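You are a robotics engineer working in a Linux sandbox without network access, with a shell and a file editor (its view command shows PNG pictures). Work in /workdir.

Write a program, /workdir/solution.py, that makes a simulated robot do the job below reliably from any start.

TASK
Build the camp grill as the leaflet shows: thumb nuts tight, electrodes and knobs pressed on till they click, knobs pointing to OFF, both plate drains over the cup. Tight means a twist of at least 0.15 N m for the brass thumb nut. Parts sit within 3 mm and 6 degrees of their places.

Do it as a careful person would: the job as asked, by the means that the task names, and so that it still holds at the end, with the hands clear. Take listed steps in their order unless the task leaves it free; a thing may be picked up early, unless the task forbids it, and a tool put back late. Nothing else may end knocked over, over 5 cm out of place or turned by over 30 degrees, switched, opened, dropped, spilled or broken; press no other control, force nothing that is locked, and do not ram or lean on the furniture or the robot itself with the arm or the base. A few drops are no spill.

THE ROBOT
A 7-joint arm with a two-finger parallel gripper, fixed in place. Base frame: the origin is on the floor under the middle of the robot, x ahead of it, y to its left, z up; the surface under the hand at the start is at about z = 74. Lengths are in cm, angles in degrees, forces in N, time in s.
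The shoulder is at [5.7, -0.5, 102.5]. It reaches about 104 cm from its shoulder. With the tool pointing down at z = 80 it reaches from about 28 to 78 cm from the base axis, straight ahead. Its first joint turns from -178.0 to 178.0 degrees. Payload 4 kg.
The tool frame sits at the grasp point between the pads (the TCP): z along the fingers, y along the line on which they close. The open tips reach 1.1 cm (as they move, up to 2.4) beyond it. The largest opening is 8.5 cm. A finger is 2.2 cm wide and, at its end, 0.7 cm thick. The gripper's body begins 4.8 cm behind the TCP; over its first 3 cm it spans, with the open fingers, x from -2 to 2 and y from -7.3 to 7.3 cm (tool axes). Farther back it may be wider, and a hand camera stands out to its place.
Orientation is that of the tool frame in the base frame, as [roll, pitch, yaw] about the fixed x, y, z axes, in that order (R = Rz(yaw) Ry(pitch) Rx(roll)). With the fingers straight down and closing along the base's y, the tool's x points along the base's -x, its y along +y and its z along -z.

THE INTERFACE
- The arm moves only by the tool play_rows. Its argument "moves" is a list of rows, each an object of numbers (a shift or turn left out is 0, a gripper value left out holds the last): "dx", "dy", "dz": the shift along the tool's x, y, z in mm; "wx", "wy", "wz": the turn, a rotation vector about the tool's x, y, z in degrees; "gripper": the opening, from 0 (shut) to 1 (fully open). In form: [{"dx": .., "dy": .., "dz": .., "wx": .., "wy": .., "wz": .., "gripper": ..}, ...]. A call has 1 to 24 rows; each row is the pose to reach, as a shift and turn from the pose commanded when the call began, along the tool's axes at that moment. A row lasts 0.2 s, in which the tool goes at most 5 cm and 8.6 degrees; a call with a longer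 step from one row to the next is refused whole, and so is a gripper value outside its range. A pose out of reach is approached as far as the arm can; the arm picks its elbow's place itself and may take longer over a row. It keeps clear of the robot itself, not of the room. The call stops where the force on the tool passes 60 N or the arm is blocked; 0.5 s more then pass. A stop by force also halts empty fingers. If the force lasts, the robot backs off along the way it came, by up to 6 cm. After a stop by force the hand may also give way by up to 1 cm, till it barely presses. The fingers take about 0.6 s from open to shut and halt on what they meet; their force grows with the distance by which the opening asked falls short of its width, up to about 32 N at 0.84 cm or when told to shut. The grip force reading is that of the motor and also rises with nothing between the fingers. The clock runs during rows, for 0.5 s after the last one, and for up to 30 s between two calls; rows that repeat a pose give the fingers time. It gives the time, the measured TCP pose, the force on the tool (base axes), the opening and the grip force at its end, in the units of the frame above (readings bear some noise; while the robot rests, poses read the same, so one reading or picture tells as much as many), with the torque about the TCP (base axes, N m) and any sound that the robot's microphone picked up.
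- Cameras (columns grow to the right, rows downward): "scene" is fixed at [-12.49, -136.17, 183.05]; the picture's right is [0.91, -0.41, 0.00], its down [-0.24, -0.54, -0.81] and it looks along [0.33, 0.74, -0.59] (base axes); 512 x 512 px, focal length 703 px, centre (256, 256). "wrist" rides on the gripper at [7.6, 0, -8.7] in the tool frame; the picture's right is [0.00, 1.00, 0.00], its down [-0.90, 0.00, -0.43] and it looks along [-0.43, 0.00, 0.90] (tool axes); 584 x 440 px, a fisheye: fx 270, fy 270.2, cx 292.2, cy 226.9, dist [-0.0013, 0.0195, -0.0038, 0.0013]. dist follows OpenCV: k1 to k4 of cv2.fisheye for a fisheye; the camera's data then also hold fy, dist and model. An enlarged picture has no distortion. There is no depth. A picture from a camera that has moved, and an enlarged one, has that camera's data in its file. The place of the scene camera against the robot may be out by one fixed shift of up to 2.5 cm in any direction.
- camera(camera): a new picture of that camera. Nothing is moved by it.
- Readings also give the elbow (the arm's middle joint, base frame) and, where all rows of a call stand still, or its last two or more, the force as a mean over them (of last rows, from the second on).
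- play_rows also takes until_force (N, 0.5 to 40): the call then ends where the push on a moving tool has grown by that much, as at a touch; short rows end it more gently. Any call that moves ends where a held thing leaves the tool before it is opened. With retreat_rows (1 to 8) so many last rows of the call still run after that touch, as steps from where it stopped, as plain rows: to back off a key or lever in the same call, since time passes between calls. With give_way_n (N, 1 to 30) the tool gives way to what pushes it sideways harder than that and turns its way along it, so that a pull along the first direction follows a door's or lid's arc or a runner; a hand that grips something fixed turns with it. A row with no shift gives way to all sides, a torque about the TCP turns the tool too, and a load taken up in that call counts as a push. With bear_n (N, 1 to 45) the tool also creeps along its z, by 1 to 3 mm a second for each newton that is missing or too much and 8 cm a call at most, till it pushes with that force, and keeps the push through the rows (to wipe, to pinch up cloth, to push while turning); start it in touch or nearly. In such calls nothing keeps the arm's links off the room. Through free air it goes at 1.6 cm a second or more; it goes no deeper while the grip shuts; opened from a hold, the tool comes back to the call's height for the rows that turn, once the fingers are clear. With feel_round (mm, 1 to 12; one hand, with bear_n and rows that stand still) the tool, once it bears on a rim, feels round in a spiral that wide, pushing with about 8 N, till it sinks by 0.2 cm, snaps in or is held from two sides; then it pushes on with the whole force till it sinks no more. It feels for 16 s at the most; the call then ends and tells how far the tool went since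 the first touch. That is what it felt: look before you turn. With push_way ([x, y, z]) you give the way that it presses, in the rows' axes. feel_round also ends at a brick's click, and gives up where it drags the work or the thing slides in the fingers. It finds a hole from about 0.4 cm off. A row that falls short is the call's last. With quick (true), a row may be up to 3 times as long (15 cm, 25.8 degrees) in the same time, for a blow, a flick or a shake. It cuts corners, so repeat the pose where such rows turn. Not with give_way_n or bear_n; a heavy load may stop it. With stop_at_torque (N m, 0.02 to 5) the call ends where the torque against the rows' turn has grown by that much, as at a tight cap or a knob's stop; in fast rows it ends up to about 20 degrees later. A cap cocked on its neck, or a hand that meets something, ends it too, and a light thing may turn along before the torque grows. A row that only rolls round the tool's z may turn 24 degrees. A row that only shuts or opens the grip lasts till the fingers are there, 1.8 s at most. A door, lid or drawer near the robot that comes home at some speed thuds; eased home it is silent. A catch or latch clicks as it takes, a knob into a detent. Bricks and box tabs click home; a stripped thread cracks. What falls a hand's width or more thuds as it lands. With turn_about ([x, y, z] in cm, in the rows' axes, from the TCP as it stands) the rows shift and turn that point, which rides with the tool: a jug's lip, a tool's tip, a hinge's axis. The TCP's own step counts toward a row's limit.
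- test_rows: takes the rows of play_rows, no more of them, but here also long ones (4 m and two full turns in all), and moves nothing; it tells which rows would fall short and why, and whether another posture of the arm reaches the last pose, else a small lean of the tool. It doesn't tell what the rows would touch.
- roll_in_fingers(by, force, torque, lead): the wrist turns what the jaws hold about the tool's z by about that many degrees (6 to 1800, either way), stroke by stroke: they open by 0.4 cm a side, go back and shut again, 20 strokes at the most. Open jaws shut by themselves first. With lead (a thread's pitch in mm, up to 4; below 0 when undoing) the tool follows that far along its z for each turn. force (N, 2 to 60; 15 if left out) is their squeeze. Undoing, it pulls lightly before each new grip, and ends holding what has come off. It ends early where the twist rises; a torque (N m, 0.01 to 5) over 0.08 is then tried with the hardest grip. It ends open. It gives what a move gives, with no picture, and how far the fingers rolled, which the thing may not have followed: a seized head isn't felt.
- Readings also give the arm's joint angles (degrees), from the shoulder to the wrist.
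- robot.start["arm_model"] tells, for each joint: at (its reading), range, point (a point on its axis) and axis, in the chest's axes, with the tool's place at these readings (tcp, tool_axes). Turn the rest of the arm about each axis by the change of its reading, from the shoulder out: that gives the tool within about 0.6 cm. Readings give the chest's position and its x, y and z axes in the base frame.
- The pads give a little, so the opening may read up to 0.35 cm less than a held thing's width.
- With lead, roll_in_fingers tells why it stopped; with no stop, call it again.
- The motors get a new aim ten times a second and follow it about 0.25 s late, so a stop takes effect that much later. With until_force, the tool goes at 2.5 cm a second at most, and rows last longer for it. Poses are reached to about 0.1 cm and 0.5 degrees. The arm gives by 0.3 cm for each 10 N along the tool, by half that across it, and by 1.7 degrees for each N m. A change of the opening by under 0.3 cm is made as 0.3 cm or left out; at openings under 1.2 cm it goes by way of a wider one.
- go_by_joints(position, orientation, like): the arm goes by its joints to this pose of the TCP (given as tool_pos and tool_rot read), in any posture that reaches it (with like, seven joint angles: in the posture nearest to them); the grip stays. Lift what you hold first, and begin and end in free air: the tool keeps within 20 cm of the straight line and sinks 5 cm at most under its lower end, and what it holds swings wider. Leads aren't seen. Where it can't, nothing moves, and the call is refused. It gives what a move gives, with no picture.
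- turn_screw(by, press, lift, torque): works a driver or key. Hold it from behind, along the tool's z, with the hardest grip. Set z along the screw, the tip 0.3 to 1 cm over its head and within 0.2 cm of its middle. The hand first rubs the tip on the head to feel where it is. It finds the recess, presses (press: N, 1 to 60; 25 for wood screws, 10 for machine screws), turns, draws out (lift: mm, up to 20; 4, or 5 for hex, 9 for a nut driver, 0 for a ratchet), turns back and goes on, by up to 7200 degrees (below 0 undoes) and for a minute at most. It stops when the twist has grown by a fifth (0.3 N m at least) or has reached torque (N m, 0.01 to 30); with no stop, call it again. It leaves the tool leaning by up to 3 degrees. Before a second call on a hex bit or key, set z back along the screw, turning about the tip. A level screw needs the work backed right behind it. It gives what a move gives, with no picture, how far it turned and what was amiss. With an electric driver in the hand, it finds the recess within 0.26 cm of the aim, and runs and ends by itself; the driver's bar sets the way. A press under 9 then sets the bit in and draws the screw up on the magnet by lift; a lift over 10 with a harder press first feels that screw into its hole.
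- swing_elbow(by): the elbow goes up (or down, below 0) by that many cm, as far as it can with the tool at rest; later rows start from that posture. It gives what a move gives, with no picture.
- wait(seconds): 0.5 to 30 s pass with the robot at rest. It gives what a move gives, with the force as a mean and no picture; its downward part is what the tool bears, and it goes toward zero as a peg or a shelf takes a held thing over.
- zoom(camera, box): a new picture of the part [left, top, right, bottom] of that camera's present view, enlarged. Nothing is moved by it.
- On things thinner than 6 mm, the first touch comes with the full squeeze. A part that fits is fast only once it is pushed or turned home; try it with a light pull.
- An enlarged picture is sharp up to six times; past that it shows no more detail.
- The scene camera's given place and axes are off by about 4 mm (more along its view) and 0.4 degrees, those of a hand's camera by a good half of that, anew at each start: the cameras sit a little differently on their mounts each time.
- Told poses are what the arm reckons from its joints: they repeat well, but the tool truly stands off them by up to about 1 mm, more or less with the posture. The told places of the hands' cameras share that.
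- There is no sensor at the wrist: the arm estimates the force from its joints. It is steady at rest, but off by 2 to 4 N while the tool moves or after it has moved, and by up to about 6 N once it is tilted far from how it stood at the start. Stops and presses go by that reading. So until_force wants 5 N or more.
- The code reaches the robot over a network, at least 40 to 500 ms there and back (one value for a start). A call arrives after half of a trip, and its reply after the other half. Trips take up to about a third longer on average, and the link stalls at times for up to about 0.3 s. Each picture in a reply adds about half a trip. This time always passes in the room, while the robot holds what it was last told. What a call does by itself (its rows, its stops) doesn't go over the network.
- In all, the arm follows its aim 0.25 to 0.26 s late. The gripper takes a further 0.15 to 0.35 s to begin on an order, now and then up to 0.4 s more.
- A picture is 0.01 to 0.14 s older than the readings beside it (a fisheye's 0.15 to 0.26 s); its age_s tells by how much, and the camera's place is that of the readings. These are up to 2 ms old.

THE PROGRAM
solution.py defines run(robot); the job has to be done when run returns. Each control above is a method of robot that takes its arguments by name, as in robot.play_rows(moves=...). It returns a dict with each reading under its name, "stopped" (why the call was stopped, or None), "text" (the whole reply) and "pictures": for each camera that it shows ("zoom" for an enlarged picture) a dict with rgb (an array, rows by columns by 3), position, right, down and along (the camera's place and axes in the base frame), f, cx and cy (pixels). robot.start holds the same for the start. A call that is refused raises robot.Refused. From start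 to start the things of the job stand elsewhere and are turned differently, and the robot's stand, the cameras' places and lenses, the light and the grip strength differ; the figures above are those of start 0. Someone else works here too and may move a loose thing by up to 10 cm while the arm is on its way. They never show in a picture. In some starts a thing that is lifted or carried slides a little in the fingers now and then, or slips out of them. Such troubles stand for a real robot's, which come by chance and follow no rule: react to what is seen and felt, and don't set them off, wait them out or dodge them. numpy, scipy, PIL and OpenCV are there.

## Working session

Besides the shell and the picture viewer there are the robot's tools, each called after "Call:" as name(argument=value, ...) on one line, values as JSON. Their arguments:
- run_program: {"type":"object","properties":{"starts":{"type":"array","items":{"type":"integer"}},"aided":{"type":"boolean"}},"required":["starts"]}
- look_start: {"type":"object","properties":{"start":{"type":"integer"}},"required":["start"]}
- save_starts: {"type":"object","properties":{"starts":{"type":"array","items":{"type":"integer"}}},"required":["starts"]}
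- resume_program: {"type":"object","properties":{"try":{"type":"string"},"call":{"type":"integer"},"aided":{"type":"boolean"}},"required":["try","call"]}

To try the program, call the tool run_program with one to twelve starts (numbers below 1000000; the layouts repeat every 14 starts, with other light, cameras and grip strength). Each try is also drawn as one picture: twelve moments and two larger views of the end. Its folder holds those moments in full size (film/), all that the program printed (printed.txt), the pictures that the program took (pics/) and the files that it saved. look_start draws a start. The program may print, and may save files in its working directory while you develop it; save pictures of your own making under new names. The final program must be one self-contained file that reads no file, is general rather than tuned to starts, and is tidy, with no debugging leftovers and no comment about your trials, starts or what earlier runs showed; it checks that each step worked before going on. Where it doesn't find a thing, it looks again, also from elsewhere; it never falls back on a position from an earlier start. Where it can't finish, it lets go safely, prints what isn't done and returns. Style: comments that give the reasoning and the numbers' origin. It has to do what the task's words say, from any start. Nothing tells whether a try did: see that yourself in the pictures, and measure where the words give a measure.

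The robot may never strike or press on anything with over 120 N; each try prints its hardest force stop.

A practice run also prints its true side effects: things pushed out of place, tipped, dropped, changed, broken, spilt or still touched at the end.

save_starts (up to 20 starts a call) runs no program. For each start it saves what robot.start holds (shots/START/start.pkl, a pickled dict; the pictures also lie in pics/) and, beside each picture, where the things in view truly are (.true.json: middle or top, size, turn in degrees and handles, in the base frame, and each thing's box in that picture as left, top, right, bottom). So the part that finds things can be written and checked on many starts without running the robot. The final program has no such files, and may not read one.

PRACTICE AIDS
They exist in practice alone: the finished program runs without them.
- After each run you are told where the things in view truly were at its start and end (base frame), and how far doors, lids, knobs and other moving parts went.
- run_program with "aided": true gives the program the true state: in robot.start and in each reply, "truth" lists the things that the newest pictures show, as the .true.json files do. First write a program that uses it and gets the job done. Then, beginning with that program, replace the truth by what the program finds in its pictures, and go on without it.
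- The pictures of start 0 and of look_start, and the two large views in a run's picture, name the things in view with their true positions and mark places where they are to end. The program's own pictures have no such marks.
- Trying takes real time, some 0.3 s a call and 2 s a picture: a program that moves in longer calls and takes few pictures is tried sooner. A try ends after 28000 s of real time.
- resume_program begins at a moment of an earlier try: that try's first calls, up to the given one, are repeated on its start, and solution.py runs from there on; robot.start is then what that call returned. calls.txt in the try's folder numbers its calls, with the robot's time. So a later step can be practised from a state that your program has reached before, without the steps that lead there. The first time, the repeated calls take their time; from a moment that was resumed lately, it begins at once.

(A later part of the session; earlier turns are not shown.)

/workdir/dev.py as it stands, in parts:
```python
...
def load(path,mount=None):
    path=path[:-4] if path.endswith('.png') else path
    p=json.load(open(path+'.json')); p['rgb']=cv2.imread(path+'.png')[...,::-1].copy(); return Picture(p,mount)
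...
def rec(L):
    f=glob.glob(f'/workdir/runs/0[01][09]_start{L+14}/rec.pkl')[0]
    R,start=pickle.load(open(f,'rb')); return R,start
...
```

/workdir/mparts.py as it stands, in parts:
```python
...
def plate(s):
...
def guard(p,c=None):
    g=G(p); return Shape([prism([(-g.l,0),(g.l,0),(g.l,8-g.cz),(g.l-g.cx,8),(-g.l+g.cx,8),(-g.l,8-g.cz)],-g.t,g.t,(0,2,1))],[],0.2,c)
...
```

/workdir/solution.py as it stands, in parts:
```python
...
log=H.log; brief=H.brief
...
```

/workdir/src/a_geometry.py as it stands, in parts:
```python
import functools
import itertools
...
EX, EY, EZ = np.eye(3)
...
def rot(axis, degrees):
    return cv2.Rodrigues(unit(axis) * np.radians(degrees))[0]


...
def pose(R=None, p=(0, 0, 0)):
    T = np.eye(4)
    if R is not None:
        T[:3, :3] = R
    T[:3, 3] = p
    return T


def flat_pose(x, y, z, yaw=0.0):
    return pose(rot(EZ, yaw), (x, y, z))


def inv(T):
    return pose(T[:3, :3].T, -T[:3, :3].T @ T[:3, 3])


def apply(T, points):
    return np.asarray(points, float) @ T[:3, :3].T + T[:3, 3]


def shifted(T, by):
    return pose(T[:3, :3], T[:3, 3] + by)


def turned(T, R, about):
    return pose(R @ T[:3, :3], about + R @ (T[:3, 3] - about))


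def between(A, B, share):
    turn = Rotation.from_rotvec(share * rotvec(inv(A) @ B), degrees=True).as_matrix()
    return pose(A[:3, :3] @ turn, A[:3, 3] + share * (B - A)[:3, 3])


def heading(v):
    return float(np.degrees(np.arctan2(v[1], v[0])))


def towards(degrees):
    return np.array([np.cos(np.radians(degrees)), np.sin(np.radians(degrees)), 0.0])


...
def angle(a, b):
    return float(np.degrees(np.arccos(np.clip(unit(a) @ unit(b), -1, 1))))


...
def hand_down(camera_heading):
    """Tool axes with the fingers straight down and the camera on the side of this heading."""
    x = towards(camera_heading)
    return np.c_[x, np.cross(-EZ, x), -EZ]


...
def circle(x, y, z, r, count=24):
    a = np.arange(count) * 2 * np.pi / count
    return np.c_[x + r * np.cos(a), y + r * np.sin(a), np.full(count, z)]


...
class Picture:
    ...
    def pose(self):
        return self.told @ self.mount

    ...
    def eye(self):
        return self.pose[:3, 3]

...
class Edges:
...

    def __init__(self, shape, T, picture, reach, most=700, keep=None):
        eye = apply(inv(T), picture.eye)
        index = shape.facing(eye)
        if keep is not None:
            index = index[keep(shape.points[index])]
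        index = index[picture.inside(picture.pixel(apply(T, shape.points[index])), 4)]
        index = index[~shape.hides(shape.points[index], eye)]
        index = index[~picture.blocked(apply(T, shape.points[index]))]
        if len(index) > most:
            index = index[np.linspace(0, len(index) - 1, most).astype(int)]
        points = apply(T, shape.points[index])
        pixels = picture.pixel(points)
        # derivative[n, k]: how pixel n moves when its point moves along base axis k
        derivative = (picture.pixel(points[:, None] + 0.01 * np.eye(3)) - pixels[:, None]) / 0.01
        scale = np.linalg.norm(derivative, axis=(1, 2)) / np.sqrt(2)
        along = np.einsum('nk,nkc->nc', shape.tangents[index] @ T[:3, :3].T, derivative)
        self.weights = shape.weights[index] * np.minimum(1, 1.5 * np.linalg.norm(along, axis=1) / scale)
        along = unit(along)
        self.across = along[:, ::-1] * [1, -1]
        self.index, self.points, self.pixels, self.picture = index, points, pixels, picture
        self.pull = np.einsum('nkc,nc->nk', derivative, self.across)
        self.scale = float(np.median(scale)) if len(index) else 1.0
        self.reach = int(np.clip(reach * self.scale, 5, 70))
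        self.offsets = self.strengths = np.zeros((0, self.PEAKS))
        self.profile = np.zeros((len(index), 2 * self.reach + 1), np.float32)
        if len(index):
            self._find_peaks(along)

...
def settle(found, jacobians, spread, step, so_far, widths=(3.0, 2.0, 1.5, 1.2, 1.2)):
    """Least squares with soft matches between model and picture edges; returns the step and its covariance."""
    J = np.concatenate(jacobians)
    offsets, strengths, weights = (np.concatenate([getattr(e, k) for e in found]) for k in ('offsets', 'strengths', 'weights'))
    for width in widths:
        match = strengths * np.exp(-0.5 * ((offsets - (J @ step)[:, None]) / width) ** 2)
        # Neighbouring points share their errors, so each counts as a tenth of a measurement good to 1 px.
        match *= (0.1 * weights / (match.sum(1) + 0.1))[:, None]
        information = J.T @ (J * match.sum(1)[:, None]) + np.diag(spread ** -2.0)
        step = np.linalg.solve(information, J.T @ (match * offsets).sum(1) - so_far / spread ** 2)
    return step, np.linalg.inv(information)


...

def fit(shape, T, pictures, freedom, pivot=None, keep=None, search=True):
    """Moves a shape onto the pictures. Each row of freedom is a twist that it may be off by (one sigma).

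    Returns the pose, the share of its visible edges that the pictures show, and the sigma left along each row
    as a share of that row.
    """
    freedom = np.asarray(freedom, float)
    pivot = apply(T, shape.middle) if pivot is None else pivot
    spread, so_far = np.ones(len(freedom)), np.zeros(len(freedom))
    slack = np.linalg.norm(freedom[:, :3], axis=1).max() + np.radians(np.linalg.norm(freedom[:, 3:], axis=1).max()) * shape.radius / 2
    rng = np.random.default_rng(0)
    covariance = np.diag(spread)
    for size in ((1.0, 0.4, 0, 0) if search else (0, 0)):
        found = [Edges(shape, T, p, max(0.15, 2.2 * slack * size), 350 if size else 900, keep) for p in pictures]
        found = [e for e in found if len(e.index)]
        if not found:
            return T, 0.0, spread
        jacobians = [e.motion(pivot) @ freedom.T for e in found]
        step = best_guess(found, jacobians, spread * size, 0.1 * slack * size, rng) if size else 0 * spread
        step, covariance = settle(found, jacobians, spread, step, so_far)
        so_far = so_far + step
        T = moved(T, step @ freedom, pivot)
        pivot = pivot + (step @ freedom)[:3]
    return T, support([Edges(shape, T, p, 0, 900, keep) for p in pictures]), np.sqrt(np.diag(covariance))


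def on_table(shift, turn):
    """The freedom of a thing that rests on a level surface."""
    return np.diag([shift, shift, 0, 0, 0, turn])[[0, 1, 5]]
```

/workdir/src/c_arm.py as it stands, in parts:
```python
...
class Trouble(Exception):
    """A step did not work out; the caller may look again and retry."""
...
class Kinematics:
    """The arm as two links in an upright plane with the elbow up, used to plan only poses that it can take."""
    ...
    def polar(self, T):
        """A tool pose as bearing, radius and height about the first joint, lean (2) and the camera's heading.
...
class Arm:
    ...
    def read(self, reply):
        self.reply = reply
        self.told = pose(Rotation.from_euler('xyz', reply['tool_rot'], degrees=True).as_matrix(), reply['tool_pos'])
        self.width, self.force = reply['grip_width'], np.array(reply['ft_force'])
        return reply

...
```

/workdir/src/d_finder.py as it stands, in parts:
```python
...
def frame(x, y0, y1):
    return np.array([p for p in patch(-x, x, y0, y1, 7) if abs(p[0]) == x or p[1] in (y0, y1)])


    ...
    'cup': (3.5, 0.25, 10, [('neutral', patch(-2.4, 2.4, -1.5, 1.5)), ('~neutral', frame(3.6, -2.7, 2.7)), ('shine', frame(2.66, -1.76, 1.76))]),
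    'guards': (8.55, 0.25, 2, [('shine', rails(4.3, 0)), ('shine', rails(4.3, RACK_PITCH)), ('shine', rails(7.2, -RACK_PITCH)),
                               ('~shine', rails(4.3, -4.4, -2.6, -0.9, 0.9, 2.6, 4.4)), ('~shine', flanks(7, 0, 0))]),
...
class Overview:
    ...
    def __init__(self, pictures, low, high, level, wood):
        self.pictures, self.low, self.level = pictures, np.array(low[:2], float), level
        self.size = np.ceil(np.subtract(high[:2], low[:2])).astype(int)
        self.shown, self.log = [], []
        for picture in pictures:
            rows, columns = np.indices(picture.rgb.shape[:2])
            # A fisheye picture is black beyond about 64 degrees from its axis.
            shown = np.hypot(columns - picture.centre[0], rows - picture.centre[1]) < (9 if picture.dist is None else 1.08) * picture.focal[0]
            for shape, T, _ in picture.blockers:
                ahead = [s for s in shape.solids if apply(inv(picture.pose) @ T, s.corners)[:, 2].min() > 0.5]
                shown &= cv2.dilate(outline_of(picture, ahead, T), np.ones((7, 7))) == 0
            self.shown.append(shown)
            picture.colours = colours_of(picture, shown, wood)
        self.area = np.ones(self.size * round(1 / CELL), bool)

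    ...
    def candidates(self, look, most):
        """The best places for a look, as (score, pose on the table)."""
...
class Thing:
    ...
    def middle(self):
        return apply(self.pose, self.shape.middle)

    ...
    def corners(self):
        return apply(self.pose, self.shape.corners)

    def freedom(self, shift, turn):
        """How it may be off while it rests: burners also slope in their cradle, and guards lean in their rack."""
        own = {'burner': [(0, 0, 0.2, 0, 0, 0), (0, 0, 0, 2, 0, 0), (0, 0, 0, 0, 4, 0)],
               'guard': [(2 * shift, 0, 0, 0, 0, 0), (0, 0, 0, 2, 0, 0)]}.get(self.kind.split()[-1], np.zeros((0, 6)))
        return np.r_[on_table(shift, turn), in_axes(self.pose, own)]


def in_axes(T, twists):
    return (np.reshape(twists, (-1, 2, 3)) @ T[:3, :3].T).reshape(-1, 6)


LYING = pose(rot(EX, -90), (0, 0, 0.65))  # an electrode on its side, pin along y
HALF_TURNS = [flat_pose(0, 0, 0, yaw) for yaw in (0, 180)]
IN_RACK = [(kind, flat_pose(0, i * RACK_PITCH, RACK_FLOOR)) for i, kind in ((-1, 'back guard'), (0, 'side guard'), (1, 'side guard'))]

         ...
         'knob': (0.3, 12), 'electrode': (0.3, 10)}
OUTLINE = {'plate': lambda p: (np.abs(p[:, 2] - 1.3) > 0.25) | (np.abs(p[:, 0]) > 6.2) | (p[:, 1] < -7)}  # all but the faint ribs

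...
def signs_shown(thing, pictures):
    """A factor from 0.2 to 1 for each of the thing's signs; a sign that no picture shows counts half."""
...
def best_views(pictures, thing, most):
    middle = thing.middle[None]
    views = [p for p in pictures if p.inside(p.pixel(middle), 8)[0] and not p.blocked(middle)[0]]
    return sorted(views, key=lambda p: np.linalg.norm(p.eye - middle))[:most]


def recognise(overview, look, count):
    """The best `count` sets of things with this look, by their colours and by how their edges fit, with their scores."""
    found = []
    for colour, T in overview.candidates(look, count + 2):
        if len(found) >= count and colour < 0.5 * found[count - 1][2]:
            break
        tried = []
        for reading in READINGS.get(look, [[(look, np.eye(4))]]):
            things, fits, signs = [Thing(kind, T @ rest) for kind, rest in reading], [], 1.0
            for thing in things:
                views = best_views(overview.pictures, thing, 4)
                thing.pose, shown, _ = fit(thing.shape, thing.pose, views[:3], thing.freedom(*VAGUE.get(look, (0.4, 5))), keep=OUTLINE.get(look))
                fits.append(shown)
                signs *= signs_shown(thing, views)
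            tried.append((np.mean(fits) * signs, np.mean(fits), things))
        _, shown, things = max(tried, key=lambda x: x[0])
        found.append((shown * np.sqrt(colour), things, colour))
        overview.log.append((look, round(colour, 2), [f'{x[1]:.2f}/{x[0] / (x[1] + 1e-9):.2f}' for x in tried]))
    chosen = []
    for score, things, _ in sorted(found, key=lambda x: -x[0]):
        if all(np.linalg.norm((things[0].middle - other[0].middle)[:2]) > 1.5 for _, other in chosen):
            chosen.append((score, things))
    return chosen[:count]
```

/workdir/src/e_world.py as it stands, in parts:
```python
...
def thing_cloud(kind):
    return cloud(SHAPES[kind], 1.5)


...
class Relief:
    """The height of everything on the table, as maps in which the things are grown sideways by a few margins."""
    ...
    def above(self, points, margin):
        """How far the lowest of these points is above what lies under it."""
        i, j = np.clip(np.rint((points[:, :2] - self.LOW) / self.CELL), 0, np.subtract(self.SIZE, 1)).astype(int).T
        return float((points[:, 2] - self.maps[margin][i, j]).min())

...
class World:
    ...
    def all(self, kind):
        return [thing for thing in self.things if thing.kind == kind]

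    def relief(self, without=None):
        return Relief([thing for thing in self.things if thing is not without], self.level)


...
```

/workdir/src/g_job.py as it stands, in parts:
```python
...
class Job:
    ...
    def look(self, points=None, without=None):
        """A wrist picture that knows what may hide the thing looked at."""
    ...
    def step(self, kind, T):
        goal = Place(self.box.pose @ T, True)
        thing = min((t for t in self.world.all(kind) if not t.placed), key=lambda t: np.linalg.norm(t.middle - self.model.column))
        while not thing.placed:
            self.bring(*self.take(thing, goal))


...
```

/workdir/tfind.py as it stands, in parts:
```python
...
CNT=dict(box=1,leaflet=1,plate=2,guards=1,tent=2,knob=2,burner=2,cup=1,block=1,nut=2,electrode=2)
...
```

```bash
cd /workdir; cat > src/f_plans.py <<'E'


# ---------------------------------------------------------------- grasps, and the moves that take a thing to its place

class Grasp:
    """A tool pose in a thing's frame, on a part of it that is `width` across. `cost` ranks it among the others."""

    def __init__(self, point, camera_heading, lean, width, lowest, cost=0.0, rest=np.eye(4), final=True, roll=0.0):
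        # A lean turns the tool about the closing line, above 0 with the camera up. The pads' lowest corner comes down
        # to `lowest`, and the stretch of the pads that lies at the point's height is centred on the point.
        R = hand_down(camera_heading) @ rot(EY, lean)
        end, ahead = tip(width), towards(camera_heading)
        outline = np.array([(-1.1, 0, end - PAD_LENGTH), (-1.1, 0, end), (1.1, 0, end), (1.1, 0, end - PAD_LENGTH)]) @ R.T
        outline = np.linspace(outline, np.roll(outline, -1, axis=0), 80).reshape(-1, 3)
        lift = lowest - outline[:, 2].min()
        along = outline[np.abs(outline[:, 2] + lift - point[2]) < 0.03] @ ahead
        place = np.array([point[0], point[1], lift]) - (along.min() + along.max()) / 2 * ahead
        self.pose = inv(rest) @ turned(pose(R, place), rot(ahead, roll), np.array(point))
        self.width, self.final, self.roll = width, final, abs(roll)
        self.gap = width + (1.0 if width > 1 else 0.9)  # the opening on the way in and out; thin walls have ribs beside them
        self.cost = cost + abs(lean) / 10 + abs(roll) / 3


def plate_grasps(s):
    """A side wall is pinched down to the plate's floor, abreast of its weight. The inner one is free only for the first plate."""
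    return [Grasp(point, way + turn, lean, 0.35, 1.1, cost + abs(lean) / 10)
            for point, way, cost in (((-s * 7.4, 0.6, 1.9), 90, 0), ((s * 7.4, 0.6, 1.9), 90, 8), ((0, 9.35, 1.9), 0, 14))
            for turn in (0, 180) for lean in (0, 10, -10, 20, 30)]


def guard_grasps():
    return [Grasp((-lean / 15, 0, 7.0), 0, lean, 0.3, 6.0, abs(lean) / 30) for lean in (0, 15, -15, 30, 40)]


# Grasps that are not `final` cannot set the part into the grill; they serve to fetch it from afar or to turn it.
GRASPS = {
    'burner': [Grasp((0, y, 0), way, lean, 1.8, lowest, cost + (y < -1) * 2 + (way < 0) * 2, roll=roll) for y in (-0.9, -3) for way in (90, -90)
               for lean in (0, -12, 12, -25, 25) for roll, lowest, cost in ((0, -0.65, 0), (0, -0.4, 1), (-6, -0.4, 1), (6, -0.4, 1))],
    'nut': [Grasp((0, 0, 1.5), 0, 0, 2.15, 0.95)] + [Grasp((0, 0, 1.3), 0, lean, 2.15, 0.3, final=False) for lean in (-15, 15, 30, 42, 54)],
    # Lying, the electrode is taken from over its pin, so that the hand is still above it once it stands.
    'electrode': [Grasp((0, y, 0.65), -90 * np.sign(lean), lean, 1.3, 0.12, cost - abs(lean) / 10, LYING)
                  for lean, y, cost in ((-40, 1.2, 1), (-35, 1.25, 1.5), (50, 1.05, 1), (57, 1.05, 1.5))] +
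                 [Grasp((0, 0.85, 0.65), way, lean, 1.3, 0.15, 0, LYING, False) for way in (90, -90) for lean in (0, -15, 15, 30, 42)] +
                 [Grasp((0, 0, 1.0), 0, lean, 1.3, 0.3) for lean in (0, 12, 24)],
    'tent': [Grasp((0, y, 0.6), 90, lean, 4.82, 0.15, abs(y) / 2) for y in (0, -1.6, 1.6) for lean in (0, -12, 15, 30)],
    'knob': [Grasp((0, -0.1, 2.3), way, lean, 1.14, 1.78, final=abs(lean) < 20) for way in (90, -90) for lean in (0, 15, 30)] +
            [Grasp((0, 0, 0.6), way, lean, 3.82, 0.15, 2, final=False) for way in range(0, 360, 45) for lean in (0, 20, 35, 48)],
    'cup': [Grasp((0, 0, 2.8), 90, lean, 5.6, 1.9, final=lean < 20) for lean in (0, 15)] +
           [Grasp((0, 0, 2.5), way, lean, width, 1.5, 1, final=False) for way, width in ((90, 5.6), (0, 3.8)) for lean in (0, 20, 35, 48)],
    'flat plate': plate_grasps(1), 'ribbed plate': plate_grasps(-1),
    'back guard': guard_grasps(), 'side guard': guard_grasps(),
    # One of the rack's outer cheeks, with the pads' tips stopping short of the guard behind it.
    'rack': [Grasp((x, y, 1.4), 90, lean, 1.6, 0.15) for x in (-4, 4) for lean, y in ((30, -5.15), (42, -5.3))],
}
# How many turns about its own z leave a thing the same.
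TWINS = {'nut': 6, 'electrode': 24, 'tent': 2, 'cup': 2, 'back guard': 2, 'side guard': 2, 'rack': 2}
HOVER = 7.0

Move = collections.namedtuple('Move', 'grasp start end final')


def holds(model, relief, kind, place, final=False):
    """For each grasp that works on a thing at this place: its cost there, and the twin of the pose that goes with it."""
    count, found = TWINS.get(kind, 1), {}
    for index, grasp in enumerate(GRASPS[kind]):
        for k in range(count if grasp.final or not final else 0):
            T = place @ flat_pose(0, 0, 0, 360 * k / count)
            tool = T @ grasp.pose
            if abs(angle(tool[:3, 1], EZ) - 90) > grasp.roll + 7.5 or tool[2, 2] > -0.5:
                continue
            ease = min(model.ease(tool), model.ease(shifted(tool, HOVER * EZ)))
            room = relief.room(tool, grasp.gap) if ease > 0 else None
            if room is not None:
                cost = grasp.cost / 2 + 4 * (0.8 - room) + max(0, 25 - ease) / 6 + abs(model.polar(tool)[5]) / 300
                found[index] = min(found.get(index, (99, None)), (cost, T), key=lambda x: x[0])
    return found


def resting_places(world, model, relief, thing):
    """Poses on bare table, in easy reach, in which a thing may be set down on its way to be taken afresh."""
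    reach = np.linalg.norm((world.bare - model.column)[:, :2], axis=1)
    order = np.argsort(np.abs(reach - 56) + 0.15 * np.linalg.norm(world.bare - thing.middle, axis=1))
    rest = LYING if thing.kind == 'electrode' else flat_pose(0, 0, -thing.shape.corners[:, 2].min())
    spots = []
    for spot in world.bare[order] if 'guard' not in thing.kind else ():
        round_it = np.concatenate([circle(*spot[:2], world.level + 0.1, r) for r in np.arange(0, thing.shape.radius + 3, 1.5)])
        if len(spots) < 3 and all(np.linalg.norm(spot - other) > 9 for other in spots) and relief.above(round_it, 1.6) > 0:
            spots.append(spot)
    return [flat_pose(*spot, heading(spot - model.column) + yaw) @ rest for spot in spots for yaw in range(0, 360, 45)]


def plan(world, model, thing, goal, direct=False):
    """The cheapest chain of moves that brings a thing to its goal, with its cost; each move costs 6 by itself."""
    relief = world.relief(thing)
    here, there = holds(model, relief, thing.kind, thing.pose), holds(model, relief, thing.kind, goal, True)

    def joined(so_far, taken, set_down):
        cost, i = min(((taken[i][0] + set_down[i][0] + 6, i) for i in taken if i in set_down), default=(np.inf, None))
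        move = [] if i is None else [Move(GRASPS[thing.kind][i], taken[i][1], set_down[i][1], set_down is there)]
        return so_far[0] + cost, so_far[1] + move

    def cheapest(chains):
        return min(chains, key=lambda chain: chain[0])

    best = joined((0, []), here, there)
    if best[0] > 17 and here and there and not direct:
        stops = [holds(model, relief, thing.kind, place) for place in resting_places(world, model, relief, thing)]
        once = [joined((0, []), here, stop) for stop in stops]
        twice = [cheapest(joined(chain, before, stop) for chain, before in zip(once, stops)) for stop in stops]
        best = cheapest([best] + [joined(chain, stop, there) for chain, stop in zip(once + twice, stops * 2)])
    return best


def nearer_place(world, model, rack, guards):
    """The shortest clear slide of the rack after which the hand reaches all of its guards, as a move."""
    relief = world.relief(rack, *guards)
    here = holds(model, relief, 'rack', rack.pose)
    points = np.concatenate([apply(thing.pose, thing_cloud(thing.kind)) for thing in [rack] + guards]) + 0.1 * EZ
    home = heading(model.column - rack.middle)
    slides = itertools.product(range(6, 27, 2), range(-75, 76, 15), range(-45, 46, 15))
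    for far, way, turn in sorted(slides, key=lambda x: x[0] + abs(x[2]) / 4 + abs(x[1]) / 50):
        T = shifted(turned(rack.pose, rot(EZ, turn), rack.middle), far * towards(home + way))
        if all(any(model.ease(shifted(T @ inv(rack.pose) @ guard.pose @ half @ grasp.pose, 3 * EZ)) > 8
                   for grasp in GRASPS[guard.kind][:4] for half in HALF_TURNS) for guard in guards[::-1]) and \
                all(relief.above(apply(between(rack.pose, T, t) @ inv(rack.pose), points), 1.6) > 0 for t in np.linspace(0.3, 1, 8)):
            there = holds(model, relief, 'rack', T)
            for i in sorted(here, key=lambda i: here[i][0]):
                if i in there:
                    return Move(GRASPS['rack'][i], here[i][1], T @ inv(rack.pose) @ here[i][1], False)
    raise Trouble('the rack cannot be brought into reach')


# The leaflet's steps 2 to 9: the parts of each, with their poses in the box's frame.
STEPS = {
    'burners on their studs': [('burner', flat_pose(s * BURNER_X, STUD_Y - TAB_HOLE_Y, BURNER_Z)) for s in (-1, 1)],
    'thumb nuts tight': [('nut', flat_pose(s * BURNER_X, STUD_Y, BURNER_Z + 0.2)) for s in (-1, 1)],
    'electrodes clicked in': [('electrode', flat_pose(s * SOCKET_X, SOCKET_Y, SOCKET_TOP)) for s in (-1, 1)],
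    'heat tents on their saddles': [('tent', flat_pose(s * BURNER_X, 0.11, SADDLE_TOP)) for s in (-1, 1)],
    'knobs clicked on at OFF': [('knob', flat_pose(s * STEM_X, STEM_Y, DECK_TOP + 0.53)) for s in (-1, 1)],
    'drip cup in its recess': [('cup', flat_pose(0, RECESS_Y, RECESS_FLOOR))],
    'plates draining over the cup': [(kind, flat_pose(s * 7.7, 2.08, RIM_TOP - 0.8)) for kind, s in (('flat plate', -1), ('ribbed plate', 1))],
    'wind guards in their clips': [('back guard', flat_pose(0, BACK_SLOT_Y, CLIP_FLOOR))] +
                                  [('side guard', flat_pose(s * SIDE_SLOT_X, SIDE_SLOT_Y, CLIP_FLOOR, 90)) for s in (-1, 1)],
}
E
sed -i 's/^import functools/import collections\nimport functools/' src/a_geometry.py
python - <<'E'
p='/workdir/src/e_world.py'; s=open(p).read()
s=s.replace("""    def relief(self, without=None):
        return Relief([thing for thing in self.things if thing is not without], self.level)""","""    def relief(self, *without):
        return Relief([thing for thing in self.things if thing not in without], self.level)""")
open(p,'w').write(s)
E
cat tfind.py
```

```text
from dev import *
import time
N={'box':'green fire box','flat plate':'flat','ribbed plate':'ribbed','tent':'tent','knob':'knob','burner':'burner','cup':'cup','side guard':'side wind','back guard':'back wind','nut':'nut','electrode':'electrode'}
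CNT=dict(box=1,leaflet=1,plate=2,guards=1,tent=2,knob=2,burner=2,cup=1,block=1,nut=2,electrode=2)
PER={'tent':180,'cup':180,'side guard':180,'back guard':180,'nut':60}
for L in map(int,sys.argv[1:]):
    pics,start=survey(L); t0=time.time(); cal=pickle.load(open('cal14.pkl','rb'))[L]
    for p in pics: p.mount=cal[1]
    O=Overview(pics,(-20,-90),(120,110),cal[0][2,3],wood_colour(pics)); tab=O.keep_to_table(); print(L,end=' '); W=[]; bare=O.bare_places()
    for k in CNT:
        for s,things in recognise(O,k,CNT[k]):
            for th in things:
                W.append((th.kind,th.pose))
                tr=[t for t in start['truth'] if N.get(th.kind,'zz') in t['name']]
                O.remove(th.shape,th.pose)
                if k in('box','leaflet'):
                    for p in pics: p.blockers.append((th.shape,th.pose,0))
                if not tr: continue
                t=min(tr,key=lambda t:np.linalg.norm(th.pose[:2,3]-t['centre'][:2])); d=np.linalg.norm(th.pose[:2,3]-t['centre'][:2])
                y=heading(th.pose[:3,2 if k=='electrode' else 0]); dy=wrap(y+180*(k=='electrode')-t['yaw'],PER.get(th.kind,360))
                if (d>.7 or abs(dy)>12) and not (k=='knob' and d>3): print(f'[{th.kind} {d:.1f} {dy:.0f}]',end='')
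            print(f'{k[:3]} {s:.2f}',end=' ')
    print(round(time.time()-t0,1))
    pickle.dump((W,bare,O.level),open(f'world{L}.pkl','wb'))
    if len(sys.argv)<4: print(*O.log,sep='\n')
```

```bash
cd /workdir; python - <<'E'
p='/workdir/src/d_finder.py'; s=open(p).read()
s=s.replace("    'guards': (8.55,","    'full rack': (8.55,")
a=s.index("    def freedom(self, shift, turn):"); b=s.index("def in_axes")
s=s[:a]+'''    def freedom(self, shift, turn):
        """How it may be off while it rests: burners also slope and roll a little, and guards lean 3 degrees about their foot."""
        own = {'burner': [(0, 0, 0.06, 0, 0, 0), (0, 0, 0, 1, 0, 0), (0, 0, 0, 0, 4, 0)],
               'guard': [(0, -0.21, 0, 3, 0, 0)]}.get(self.kind.split()[-1], np.zeros((0, 6)))
        return np.r_[on_table(shift, turn), in_axes(self.pose, own)]


'''+s[b:]
a=s.index("IN_RACK = "); b=s.index("OUTLINE = ")
s=s[:a]+'''IN_RACK = [('rack', np.eye(4))] + [(kind, flat_pose(0, i * RACK_PITCH, RACK_FLOOR))
                                   for i, kind in ((-1, 'back guard'), (0, 'side guard'), (1, 'side guard'))]

# What a look may turn out to be: kinds with their poses in the look's frame.
READINGS = {
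    'plate': [(kind, flat_pose(0, 0.6, 0, yaw) @ flat_pose(0, -0.6, 0)) for kind in ('flat plate', 'ribbed plate') for yaw in (0, 90, 180, 270)],
    'full rack': [('full rack', turn) for turn in HALF_TURNS],
    'back guard': [('back guard', flat_pose(0, 0, RACK_FLOOR))],
    'side guard': [('side guard', flat_pose(0, 0, RACK_FLOOR))],
    'burner': [('burner', flat_pose(0, 0.3, 0) @ turn @ rest) for turn in HALF_TURNS for rest in (flat_pose(0, 0, 0.9), pose(rot(EX, 4), (0, 0, 1.5)))],
    'nut': [('nut', flat_pose(0, 0, 0, yaw)) for yaw in (0, 30)],
    'electrode': [('electrode', flat_pose(0, 0.9, 0) @ turn @ flat_pose(0, -0.9, 0) @ LYING) for turn in HALF_TURNS],
}
# How far a look's place and turn may be off (cm, degrees): long things slide along their look.
VAGUE = {'box': (0.8, 3), 'leaflet': (1.5, 2), 'plate': (0.6, 3), 'burner': (0.7, 2), 'full rack': (0.7, 2), 'nut': (0.3, 12),
         'knob': (0.3, 12), 'electrode': (0.3, 10)}
'''+s[b:]
a=s.index("def recognise(")
s=s[:a]+'''def recognise(overview, look, count):
    """The best `count` things with this look, by their colours and by how their edges fit, each with its score."""
    found = []
    for colour, T in overview.candidates(look, count + 2):
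        if len(found) >= count and colour < 0.5 * found[count - 1][2]:
            break
        tried = []
        for kind, rest in READINGS.get(look, [(look, np.eye(4))]):
            thing = Thing(kind, T @ rest)
            views = best_views(overview.pictures, thing, 4)
            thing.pose, shown = fit(thing.shape, thing.pose, views[:3], thing.freedom(*VAGUE.get(look, (0.4, 5))), keep=OUTLINE.get(look))
            tried.append((shown * signs_shown(thing, views), shown, thing))
        _, shown, thing = max(tried, key=lambda x: x[0])
        found.append((shown * np.sqrt(colour), thing, colour))
        log('candidate', look, thing.pose[:2, 3], colour, shown, found[-1][0])
    chosen = []
    for score, thing, _ in sorted(found, key=lambda x: -x[0]):
        if all(np.linalg.norm((thing.middle - other.middle)[:2]) > 1.5 for _, other in chosen):
            chosen.append((score, thing))
    return chosen[:count]
'''
s=s.replace("self.shown, self.log = [], []","self.shown = []")
open(p,'w').write(s)
p='/workdir/src/a_geometry.py'; s=open(p).read()
s=s.replace('''    Returns the pose, the share of its visible edges that the pictures show, and the sigma left along each row
    as a share of that row.
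''','''    Returns the pose and the share of its visible edges that the pictures show.
''').replace("keep=None, search=True):","keep=None):").replace("    covariance = np.diag(spread)\n","").replace("((1.0, 0.4, 0, 0) if search else (0, 0))","(1.0, 0.4, 0, 0)")
s=s.replace("return T, 0.0, spread","return T, 0.0").replace("step, covariance = settle(found","step = settle(found").replace(", np.sqrt(np.diag(covariance))\n","\n")
s=s.replace("    return step, np.linalg.inv(information)","    return step").replace("; returns the step and its covariance.","; returns the step.")
open(p,'w').write(s)
p='/workdir/tfind.py'; s=open(p).read()
s=s.replace("guards=1","rack=1").replace("for s,things in recognise(O,k,CNT[k]):\n            for th in things:","for s,t0_ in recognise(O,k.replace('rack','full rack'),CNT[k]):\n            for th in ([Thing(a,t0_.pose@b) for a,b in IN_RACK] if k=='rack' else [t0_]):")
s=s.replace("    if len(sys.argv)<4: print(*O.log,sep='\\n')","    print('   rest:',{k[:4]:round(max([x[0] for x in recognise(O,k,1)],default=0),2) for k in ('plate','tent','knob','burner','cup','nut','electrode','side guard')})")
s=s.replace("import time","import time,dev\ndev.log=lambda *a:None")
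open(p,'w').write(s)
E
cat > tplan.py <<'E'
from dev import *
import time
for L in map(int,sys.argv[1:]):
    R,start=rec(L); K=Kinematics(start); Wl,bare,level=pickle.load(open(f'world{L}.pkl','rb')); t0=time.time()
    W=World(level,None); W.bare=bare; W.things=[Thing(*x) for x in Wl]; B=W.all('box')[0].pose; print(L,end=' ')
    for name,places in STEPS.items():
        places=list(places)
        if 'guards' in name:
            gs=[t for t in W.things if 'guard' in t.kind]; rack=W.all('rack')[0]
            if not all(holds(K,W.relief(g),g.kind,g.pose) for g in gs):
                try:
                    m=nearer_place(W,K,rack,gs); D=m.end@inv(m.start); print('RACK',(m.end-m.start)[:2,3],round(heading(D[:3,0])),end=' ')
                    for t in gs+[rack]: t.pose=D@t.pose
                except Trouble as e: print('[',e,']',end='')
        while places:
            for direct in (True,False):
                opts=[(plan(W,K,t,B@T,direct),t,i) for i,(kind,T) in enumerate(places) for t in W.all(kind) if not t.placed]
                if min(o[0][0] for o in opts)<17: break
            ok=[o for o in opts if np.isfinite(o[0][0])]
            (c,ch),t,i=(max if 'plates' in name else min)(ok or opts,key=lambda o:o[0][0])
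            print(f'{t.kind[:3]} {c:.0f}:'+'>'.join(str(GRASPS[t.kind].index(m.grasp)) for m in ch) if ok else f'[{t.kind} FAIL here={len(holds(K,W.relief(t),t.kind,t.pose))}]',end=' ')
            t.pose=B@places.pop(i)[1]; t.placed=True
    print(round(time.time()-t0),flush=True)
E
(python tfind.py 0 1 2 3 4 5 6 > o1.txt 2>&1; python tplan.py 0 1 2 3 4 5 6 >> o1.txt 2>&1) & (python tfind.py 7 8 9 10 11 12 13 > o2.txt 2>&1; python tplan.py 7 8 9 10 11 12 13 >> o2.txt 2>&1); wait; cat o1.txt o2.txt
```

```text
0 box 0.42 lea 0.63 pla 0.58 pla 0.57 rac 0.18 ten 0.60 ten 0.55 kno 0.44 kno 0.38 bur 0.38 bur 0.33 cup 0.22 blo 0.53 nut 0.36 nut 0.29 ele 0.29 ele 0.28 21.9
   rest: {'plat': np.float64(0.02), 'tent': np.float64(0.01), 'knob': np.float64(0.0), 'burn': np.float64(0.26), 'cup': np.float64(0.05), 'nut': np.float64(0.06), 'elec': np.float64(0.13), 'side': np.float64(0.26)}
1 box 0.50 lea 0.53 pla 0.67 pla 0.60 rac 0.27 ten 0.68 ten 0.59 kno 0.39 kno 0.24 bur 0.38 bur 0.35 cup 0.28 blo 0.56 nut 0.45 nut 0.38 ele 0.30 ele 0.24 22.4
   rest: {'plat': np.float64(0.06), 'tent': np.float64(0.01), 'knob': 0, 'burn': np.float64(0.3), 'cup': np.float64(0.03), 'nut': np.float64(0.06), 'elec': np.float64(0.09), 'side': np.float64(0.14)}
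2 box 0.44 lea 0.59 pla 0.61 pla 0.60 rac 0.30 ten 0.66 ten 0.59 kno 0.44 kno 0.41 bur 0.43 bur 0.37 cup 0.19 blo 0.46 nut 0.38 nut 0.33 ele 0.30 ele 0.25 22.3
   rest: {'plat': np.float64(0.05), 'tent': np.float64(0.01), 'knob': 0, 'burn': np.float64(0.21), 'cup': np.float64(0.04), 'nut': np.float64(0.01), 'elec': np.float64(0.1), 'side': np.float64(0.11)}
3 box 0.43 lea 0.58 pla 0.66 pla 0.66 rac 0.22 ten 0.75 ten 0.57 kno 0.57 kno 0.42 bur 0.54 bur 0.46 cup 0.29 blo 0.66 nut 0.47 nut 0.43 ele 0.41 ele 0.26 20.2
   rest: {'plat': np.float64(0.11), 'tent': np.float64(0.03), 'knob': np.float64(0.0), 'burn': np.float64(0.34), 'cup': np.float64(0.04), 'nut': np.float64(0.07), 'elec': np.float64(0.1), 'side': np.float64(0.25)}
4 box 0.43 lea 0.60 pla 0.64 pla 0.64 rac 0.15 ten 0.67 ten 0.61 kno 0.52 kno 0.46 bur 0.45 bur 0.45 cup 0.21 blo 0.59 nut 0.43 nut 0.40 ele 0.38 ele 0.28 22.8
   rest: {'plat': np.float64(0.05), 'tent': np.float64(0.02), 'knob': np.float64(0.0), 'burn': np.float64(0.29), 'cup': np.float64(0.03), 'nut': np.float64(0.04), 'elec': np.float64(0.14), 'side': np.float64(0.3)}
5 box 0.52 lea 0.55 pla 0.65 pla 0.60 rac 0.26 ten 0.61 ten 0.60 kno 0.42 kno 0.41 bur 0.42 bur 0.42 cup 0.27 blo 0.51 nut 0.44 nut 0.42 ele 0.33 ele 0.29 22.5
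   rest: {'plat': np.float64(0.05), 'tent': np.float64(0.03), 'knob': np.float64(0.0), 'burn': np.float64(0.22), 'cup': np.float64(0.03), 'nut': np.float64(0.07), 'elec': np.float64(0.02), 'side': np.float64(0.2)}
6 box 0.48 lea 0.53 pla 0.64 pla 0.60 rac 0.32 ten 0.70 ten 0.65 kno 0.47 kno 0.40 bur 0.39 bur 0.36 cup 0.25 blo 0.46 nut 0.44 nut 0.41 ele 0.29 ele 0.28 39.9
   rest: {'plat': np.float64(0.34), 'tent': np.float64(0.08), 'knob': np.float64(0.0), 'burn': np.float64(0.32), 'cup': np.float64(0.11), 'nut': np.float64(0.03), 'elec': np.float64(0.08), 'side': np.float64(0.38)}
0 bur 6:0 bur 14:4 nut 6:0 nut 6:0 ele 16:9>3 [electrode FAIL here=0] ten 9:4 ten 13:8 kno 8:0 kno 9:0 cup 8:0 rib 10:0 fla 8:0 sid 6:0 bac 7:0 sid 9:1 5
1 bur 7:0 bur 7:0 nut 6:0 nut 10:0 ele 20:2>3 ele 20:4>3 ten 10:9 ten 10:7 kno 8:1 kno 15:2>0 cup 8:0 fla 9:6 rib 7:0 bac 6:0 sid 8:0 sid 8:1 7
2 bur 8:4 bur 9:4 nut 8:0 nut 9:0 ele 11:0 ele 15:0 ten 9:4 ten 10:9 kno 6:0 kno 9:0 cup 8:0 fla 6:0 rib 6:0 bac 7:0 sid 8:1 sid 8:1 3
3 bur 8:4 bur 9:20 nut 6:0 nut 6:0 ele 12:0 ele 19:1>3 ten 11:9 ten 12:9 kno 7:0 kno 9:0 cup 8:0 fla 14:10 rib 6:0 RACK [-2.318 -5.534] 30 bac 9:1 sid 10:3 [side guard FAIL here=2] 4
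4 bur 8:4 bur 8:4 nut 6:0 nut 6:0 ele 12:0 ele 15:0 ten 9:4 ten 11:9 kno 6:0 kno 13:0 cup 14:1 fla 10:0 rib 6:0 bac 8:0 sid 8:1 sid 10:2 3
5 bur 7:0 bur 7:0 nut 6:0 nut 17:4>0 ele 18:4>3 ele 22:6>3 ten 10:9 ten 10:9 kno 7:0 kno 8:1 cup 8:0 rib 10:5 fla 6:0 bac 8:1 sid 10:1 [side guard FAIL here=2] 7
6 bur 6:0 bur 6:0 nut 6:0 nut 15:3>0 ele 13:1 ele 16:4>3 [tent FAIL here=0] ten 9:4 kno 7:0 kno 8:0 cup 8:0 fla 21:25 rib 13:4 sid 6:0 sid 6:0 bac 6:0 5
7 box 0.43 lea 0.57 pla 0.62 pla 0.62 rac 0.22 ten 0.67 ten 0.59 kno 0.45 kno 0.44 bur 0.48 bur 0.35 cup 0.27 blo 0.52 nut 0.47 nut 0.42 ele 0.26 ele 0.25 21.4
   rest: {'plat': np.float64(0.04), 'tent': np.float64(0.04), 'knob': np.float64(0.01), 'burn': np.float64(0.27), 'cup': np.float64(0.05), 'nut': np.float64(0.03), 'elec': np.float64(0.02), 'side': np.float64(0.17)}
8 box 0.42 lea 0.54 pla 0.61 pla 0.56 rac 0.26 ten 0.62 ten 0.61 kno 0.43 kno 0.29 bur 0.36 bur 0.34 cup 0.21 blo 0.44 nut 0.34 nut 0.33 ele 0.32 ele 0.29 21.9
   rest: {'plat': np.float64(0.06), 'tent': np.float64(0.06), 'knob': np.float64(0.0), 'burn': np.float64(0.2), 'cup': np.float64(0.04), 'nut': np.float64(0.02), 'elec': np.float64(0.06), 'side': np.float64(0.17)}
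9 box 0.51 lea 0.54 pla 0.67 pla 0.62 [back guard 1.2 -1][side guard 1.0 -1][side guard 1.0 -1]rac 0.13 ten 0.66 ten 0.64 kno 0.48 kno 0.42 bur 0.48 bur 0.45 cup 0.23 blo 0.49 nut 0.45 nut 0.41 ele 0.36 [electrode 1.4 -178]ele 0.32 22.0
   rest: {'plat': np.float64(0.04), 'tent': np.float64(0.02), 'knob': np.float64(0.0), 'burn': np.float64(0.34), 'cup': np.float64(0.06), 'nut': np.float64(0.04), 'elec': np.float64(0.13), 'side': np.float64(0.14)}
10 box 0.35 lea 0.57 pla 0.61 pla 0.55 rac 0.14 ten 0.60 ten 0.57 kno 0.38 kno 0.33 bur 0.35 [burner 0.8 5]bur 0.32 cup 0.24 blo 0.43 nut 0.34 [nut 0.1 -14]nut 0.25 ele 0.19 ele 0.19 21.5
   rest: {'plat': np.float64(0.08), 'tent': np.float64(0.03), 'knob': 0, 'burn': np.float64(0.25), 'cup': np.float64(0.03), 'nut': np.float64(0.04), 'elec': np.float64(0.14), 'side': np.float64(0.1)}
11 box 0.48 lea 0.58 pla 0.67 pla 0.62 rac 0.15 ten 0.59 ten 0.46 kno 0.35 kno 0.34 bur 0.43 bur 0.39 cup 0.15 blo 0.57 nut 0.35 nut 0.30 ele 0.33 ele 0.31 19.9
   rest: {'plat': np.float64(0.04), 'tent': np.float64(0.01), 'knob': np.float64(0.0), 'burn': np.float64(0.31), 'cup': np.float64(0.03), 'nut': np.float64(0.03), 'elec': np.float64(0.06), 'side': np.float64(0.15)}
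12 box 0.38 lea 0.52 pla 0.64 pla 0.62 rac 0.18 ten 0.64 ten 0.51 kno 0.47 kno 0.40 bur 0.49 bur 0.44 cup 0.24 blo 0.49 nut 0.41 nut 0.37 ele 0.34 ele 0.31 23.1
   rest: {'plat': np.float64(0.05), 'tent': np.float64(0.02), 'knob': np.float64(0.0), 'burn': np.float64(0.29), 'cup': np.float64(0.03), 'nut': np.float64(0.06), 'elec': np.float64(0.09), 'side': np.float64(0.3)}
13 box 0.44 lea 0.58 pla 0.62 pla 0.59 rac 0.21 ten 0.65 ten 0.54 kno 0.41 kno 0.40 bur 0.36 bur 0.34 cup 0.34 blo 0.44 nut 0.43 [nut 0.3 -25]nut 0.36 ele 0.29 ele 0.28 21.9
   rest: {'plat': np.float64(0.03), 'tent': np.float64(0.03), 'knob': np.float64(0.0), 'burn': np.float64(0.22), 'cup': np.float64(0.03), 'nut': np.float64(0.03), 'elec': np.float64(0.0), 'side': np.float64(0.17)}
7 bur 6:0 bur 9:0 nut 6:0 nut 14:2>0 ele 16:4>3 ele 18:6>3 ten 9:0 ten 9:0 kno 7:0 kno 10:0 cup 7:0 fla 16:10 rib 6:0 sid 6:0 bac 6:0 sid 6:0 9
8 bur 6:0 bur 6:0 nut 7:0 nut 16:3>0 ele 16:4>3 ele 18:6>3 ten 9:4 ten 9:8 kno 6:0 kno 11:0 cup 14:1 fla 6:0 rib 6:0 sid 6:0 bac 6:0 sid 7:0 8
9 bur 9:4 bur 9:0 nut 6:0 nut 7:0 ele 17:4>3 ele 18:5>3 ten 8:8 ten 12:4 kno 6:0 kno 9:1 cup 6:0 fla 7:0 rib 6:0 sid 8:1 bac 8:1 sid 9:1 7
10 bur 8:0 bur 15:6 nut 6:0 nut 14:2>0 ele 13:1 ele 19:7>3 ten 9:4 ten 10:9 kno 7:0 kno 8:0 cup 7:0 fla 7:0 rib 6:0 bac 6:0 sid 6:0 sid 8:1 6
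11 bur 7:0 bur 13:13 nut 6:0 nut 6:0 ele 18:4>3 ele 18:4>0 ten 9:0 ten 10:9 kno 8:4 kno 8:0 cup 19:9>0 fla 7:5 rib 6:0 bac 8:1 sid 10:1 sid 11:3 7
12 bur 8:4 bur 10:6 nut 6:0 nut 6:0 ele 17:4>3 ele 18:10>3 ten 10:9 ten 13:9 kno 6:0 kno 9:3 cup 10:0 fla 12:3 rib 6:0 RACK [-4.12  -6.858] 30 bac 10:3 sid 11:3 [side guard FAIL here=2] 7
13 bur 6:0 bur 11:21 nut 15:3>0 nut 18:4>0 ele 12:0 [electrode FAIL here=6] ten 10:0 ten 10:9 kno 6:3 kno 6:0 cup 8:0 rib 10:1 fla 7:5 bac 6:0 sid 6:0 sid 9:1 7
```

```bash
cd /workdir; python - <<'E'
p='/workdir/src/f_plans.py'; s=open(p).read()
s=s.replace("final=True, roll=0.0):","final=True, roll=0.0, slack=0.9):")
s=s.replace("        self.gap = width + (1.0 if width > 1 else 0.9)  # the opening on the way in and out; thin walls have ribs beside them\n","        self.gap = width + slack  # the opening on the way in and out\n")
s=s.replace("""    'tent': [Grasp((0, y, 0.6), 90, lean, 4.82, 0.15, abs(y) / 2) for y in (0, -1.6, 1.6) for lean in (0, -12, 15, 30)],""",
"""    'tent': [Grasp((0, y, 0.7), 90, lean, 4.82, lowest, abs(y) / 2 + cost, slack=slack) for y in (0, -1.6, 1.6) for lean in (0, -12, 15, 30)
             for lowest, slack, cost in ((0.15, 1.0, 0), (0.4, 0.6, 4))],""")
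open(p,'w').write(s)
E
cat > t.py <<'E'
from dev import *
def setup(L,upto):
    R,start=rec(L); K=Kinematics(start); Wl,bare,level=pickle.load(open(f'world{L}.pkl','rb'))
    W=World(level,None); W.bare=bare; W.things=[Thing(*x) for x in Wl]; B=W.all('box')[0].pose
    for pl in list(STEPS.values())[:upto]:
        for kind,T in pl:
            t=[t for t in W.all(kind) if not t.placed][0]; t.pose=B@T; t.placed=True
    return K,W,B
if __name__=='__main__':
    K,W,B=setup(13,2)
    for t in W.all('electrode'):
        rel=W.relief(t); print(t.middle,{i:round(v[0],1) for i,v in holds(K,rel,t.kind,t.pose).items()},len(resting_places(W,K,rel,t)))
        print([ (np.round(p[:2,3]),list(holds(K,rel,t.kind,p))) for p in resting_places(W,K,rel,t)[::5]])
    for k,T in list(STEPS.values())[2]: print({i:round(v[0],1) for i,v in holds(K,rel,k,B@T,True).items()})
    K,W,B=setup(5,7)
    for t in W.all('side guard'): print(t.middle,{i:round(v[0],1) for i,v in holds(K,W.relief(t),t.kind,t.pose).items()})
    for k,T in list(STEPS.values())[7]: print({i:round(v[0],1) for i,v in holds(K,W.relief(t),k,B@T,True).items()})
    K,W,B=setup(0,2); t=min(W.all('electrode'),key=lambda t:t.middle[1]); print(inv(B)@t.pose)
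    par=list(itertools.product((90,-90),(0,-15,15,30,-30),(-18,-12,-6,0,6,12,18),(.6,.9)))
    GRASPS['electrode']=[Grasp((0,.85,.65),way,lean,1.3,.15+abs(roll)*.02,0,LYING,False,roll,sl) for way,lean,roll,sl in par]
    print([(par[i],round(v[0],1)) for i,v in holds(K,W.relief(t),t.kind,t.pose).items()][:24])
E
python t.py
```

```text
[84.146  0.105 74.46 ] {0: np.float64(1.0), 1: np.float64(1.2), 2: np.float64(0.6), 12: np.float64(1.6), 13: np.float64(2.2)} 24
[(array([ 6., 56.]), [0, 1, 2, 3, 4, 5, 6, 9, 10, 11, 12, 13]), (array([ 6., 56.]), [4, 6, 7, 8, 9, 10, 11]), (array([18., 52.]), [9, 11]), (array([18., 52.]), [4, 6, 7, 8, 9, 10, 11]), (array([ 72., -18.]), [0, 1, 4, 5, 6, 7, 8, 9, 10, 11, 12, 13])]
[75.502  1.667 74.46 ] {1: np.float64(3.1), 4: np.float64(3.9), 5: np.float64(3.6), 9: np.float64(1.1), 11: np.float64(0.8), 12: np.float64(3.2)} 24
[(array([ 6., 56.]), [0, 1, 2, 3, 4, 5, 6, 9, 10, 11, 12, 13]), (array([ 6., 56.]), [4, 6, 7, 8, 9, 10, 11]), (array([18., 52.]), [9, 11]), (array([18., 52.]), [4, 6, 7, 8, 9, 10, 11]), (array([ 72., -18.]), [0, 1, 4, 5, 6, 7, 8, 9, 10, 11, 12, 13])]
{3: np.float64(4.2), 14: np.float64(0.0), 15: np.float64(2.2), 16: np.float64(4.6)}
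{0: np.float64(5.1), 1: np.float64(6.1), 3: np.float64(4.7), 14: np.float64(0.0), 15: np.float64(0.6), 16: np.float64(1.3)}
[13.739 73.3   78.434] {1: np.float64(2.9), 2: np.float64(3.1), 3: np.float64(2.2), 4: np.float64(2.9)}
[12.111 76.398 78.434] {3: np.float64(3.0), 4: np.float64(2.9)}
{0: np.float64(0.1), 1: np.float64(1.1), 2: np.float64(2.3), 3: np.float64(2.1)}
{0: np.float64(0.3), 1: np.float64(1.3), 2: np.float64(1.3), 3: np.float64(2.3), 4: np.float64(3.4)}
{}
[[ 0.996 -0.    -0.091 20.04 ]
 [ 0.091  0.     0.996  1.965]
 [ 0.    -1.     0.     0.65 ]
 [ 0.     0.     0.     1.   ]]
[((90, 0, -18, 0.6), np.float64(3.1)), ((90, 0, -18, 0.9), np.float64(3.1)), ((90, 0, -6, 0.6), np.float64(2.7)), ((90, 0, -6, 0.9), np.float64(2.7)), ((90, 0, 6, 0.6), np.float64(4.3)), ((90, 0, 6, 0.9), np.float64(4.3)), ((90, 0, 12, 0.6), np.float64(2.1)), ((90, 0, 12, 0.9), np.float64(2.1)), ((90, 0, 18, 0.6), np.float64(3.1)), ((90, 0, 18, 0.9), np.float64(3.1)), ((90, -15, -18, 0.6), np.float64(3.8)), ((90, -15, -18, 0.9), np.float64(3.8)), ((90, -15, -6, 0.6), np.float64(5.0)), ((90, -15, -6, 0.9), np.float64(5.0)), ((90, -15, 12, 0.6), np.float64(2.8)), ((90, -15, 12, 0.9), np.float64(2.8)), ((90, -15, 18, 0.6), np.float64(3.8)), ((90, -15, 18, 0.9), np.float64(3.8)), ((90, 15, -18, 0.6), np.float64(3.8)), ((90, 15, -18, 0.9), np.float64(3.8)), ((90, 15, -6, 0.6), np.float64(3.4)), ((90, 15, -6, 0.9), np.float64(3.4)), ((90, 15, 6, 0.6), np.float64(3.6)), ((90, 15, 6, 0.9), np.float64(5.2))]
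```

```bash
cd /workdir; cat > t2.py <<'E'
from t import *
for L in range(14):
    K,W,B=setup(L,7); out=[]
    for k,T in list(STEPS.values())[7]:
        G=B@T; d=abs((G[:3,3]-K.column)@G[:3,1]); a=(G[:3,3]-K.column)@G[:3,0]
        e=[max(K.ease(shifted(G@h@g.pose,z*EZ)) for h in HALF_TURNS for g in GRASPS[k]) for z in (0,3,7)]
        out.append(f'{d:.1f}/{a:.0f} '+str(np.round(e).astype(int))+str(list(holds(K,W.relief(),k,G,True))))
    print(L,*out)
print(K.upper,K.fore,K.hand,K.shoulder,K.limits.tolist())
E
python t2.py
```

```text
0 49.1/-5 [56 55 54][0, 1, 2, 3, 4] 21.0/40 [48 45 49][0, 1, 2, 3, 4] 11.1/40 [51 46 42][0, 1, 2]
1 3.9/-49 [53 55 54][0, 1, 2] 65.5/-6 [34 31 27][0, 1, 2, 3, 4] 33.4/-6 [27 30 33][0, 1, 2, 3, 4]
2 54.6/-7 [59 54 49][0, 1, 2, 3, 4] 22.7/45 [55 57 53][0, 1, 2, 3] 9.4/45 [46 48 51][0, 1, 2]
3 48.4/-25 [59 58 58][0, 1, 2, 3, 4] 41.3/39 [56 57 60][0, 1, 2, 3, 4] 9.2/39 [52 47 41][0, 1, 2]
4 49.0/-15 [57 59 57][0, 1, 2, 3, 4] 31.2/39 [55 57 54][0, 1, 2, 3, 4] 0.9/39 [51 47 41][0, 1, 2]
5 16.5/54 [56 52 55][0, 1, 2, 3] 38.4/7 [37 39 42][0, 1, 2, 3, 4] 70.5/7 [  9   4 -99][]
6 54.5/7 [59 54 49][0, 1, 2, 3, 4] 9.1/45 [46 48 51][0, 1, 2] 23.0/45 [55 57 53][0, 1, 2, 3]
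7 53.9/-5 [60 56 50][0, 1, 2, 3, 4] 20.7/44 [52 54 55][0, 1, 2, 3] 11.4/44 [45 47 51][0, 1, 2]
8 56.0/-0 [57 53 47][0, 1, 2, 3, 4] 16.5/46 [53 55 54][0, 1, 2, 3] 15.7/46 [52 54 55][0, 1, 2, 3]
9 57.9/-3 [55 51 45][0, 1, 2, 3, 4] 19.2/48 [58 58 52][0, 1, 2, 3] 12.9/48 [54 56 54][0, 1, 2, 3]
10 52.9/-0 [61 57 51][0, 1, 2, 3, 4] 16.1/43 [46 48 52][0, 1, 2, 3] 16.0/43 [46 48 52][0, 1, 2, 3]
11 9.8/-49 [54 56 54][0, 1, 2, 3] 64.8/-19 [40 38 36][0, 1, 2, 3, 4] 32.7/-19 [40 42 46][0, 1, 2, 3, 4]
12 49.9/-22 [59 59 56][0, 1, 2, 3, 4] 37.8/40 [58 54 56][0, 1, 2, 3, 4] 5.7/40 [50 46 41][0, 1, 2]
13 23.0/-50 [58 54 52][0, 1, 2, 3] 66.3/13 [33 31 27][0, 1, 2, 3, 4] 34.2/13 [36 38 41][0, 1, 2, 3, 4]
42.0760706827076 31.438037905560478 30.950009738498796 [  6.     0.02 102.48] [[-175.0, 175.0], [-126.0, 126.0], [-175.0, 175.0], [2.0, 145.0], [-175.0, 175.0], [-117.0, 117.0], [-175.0, 175.0]]
```

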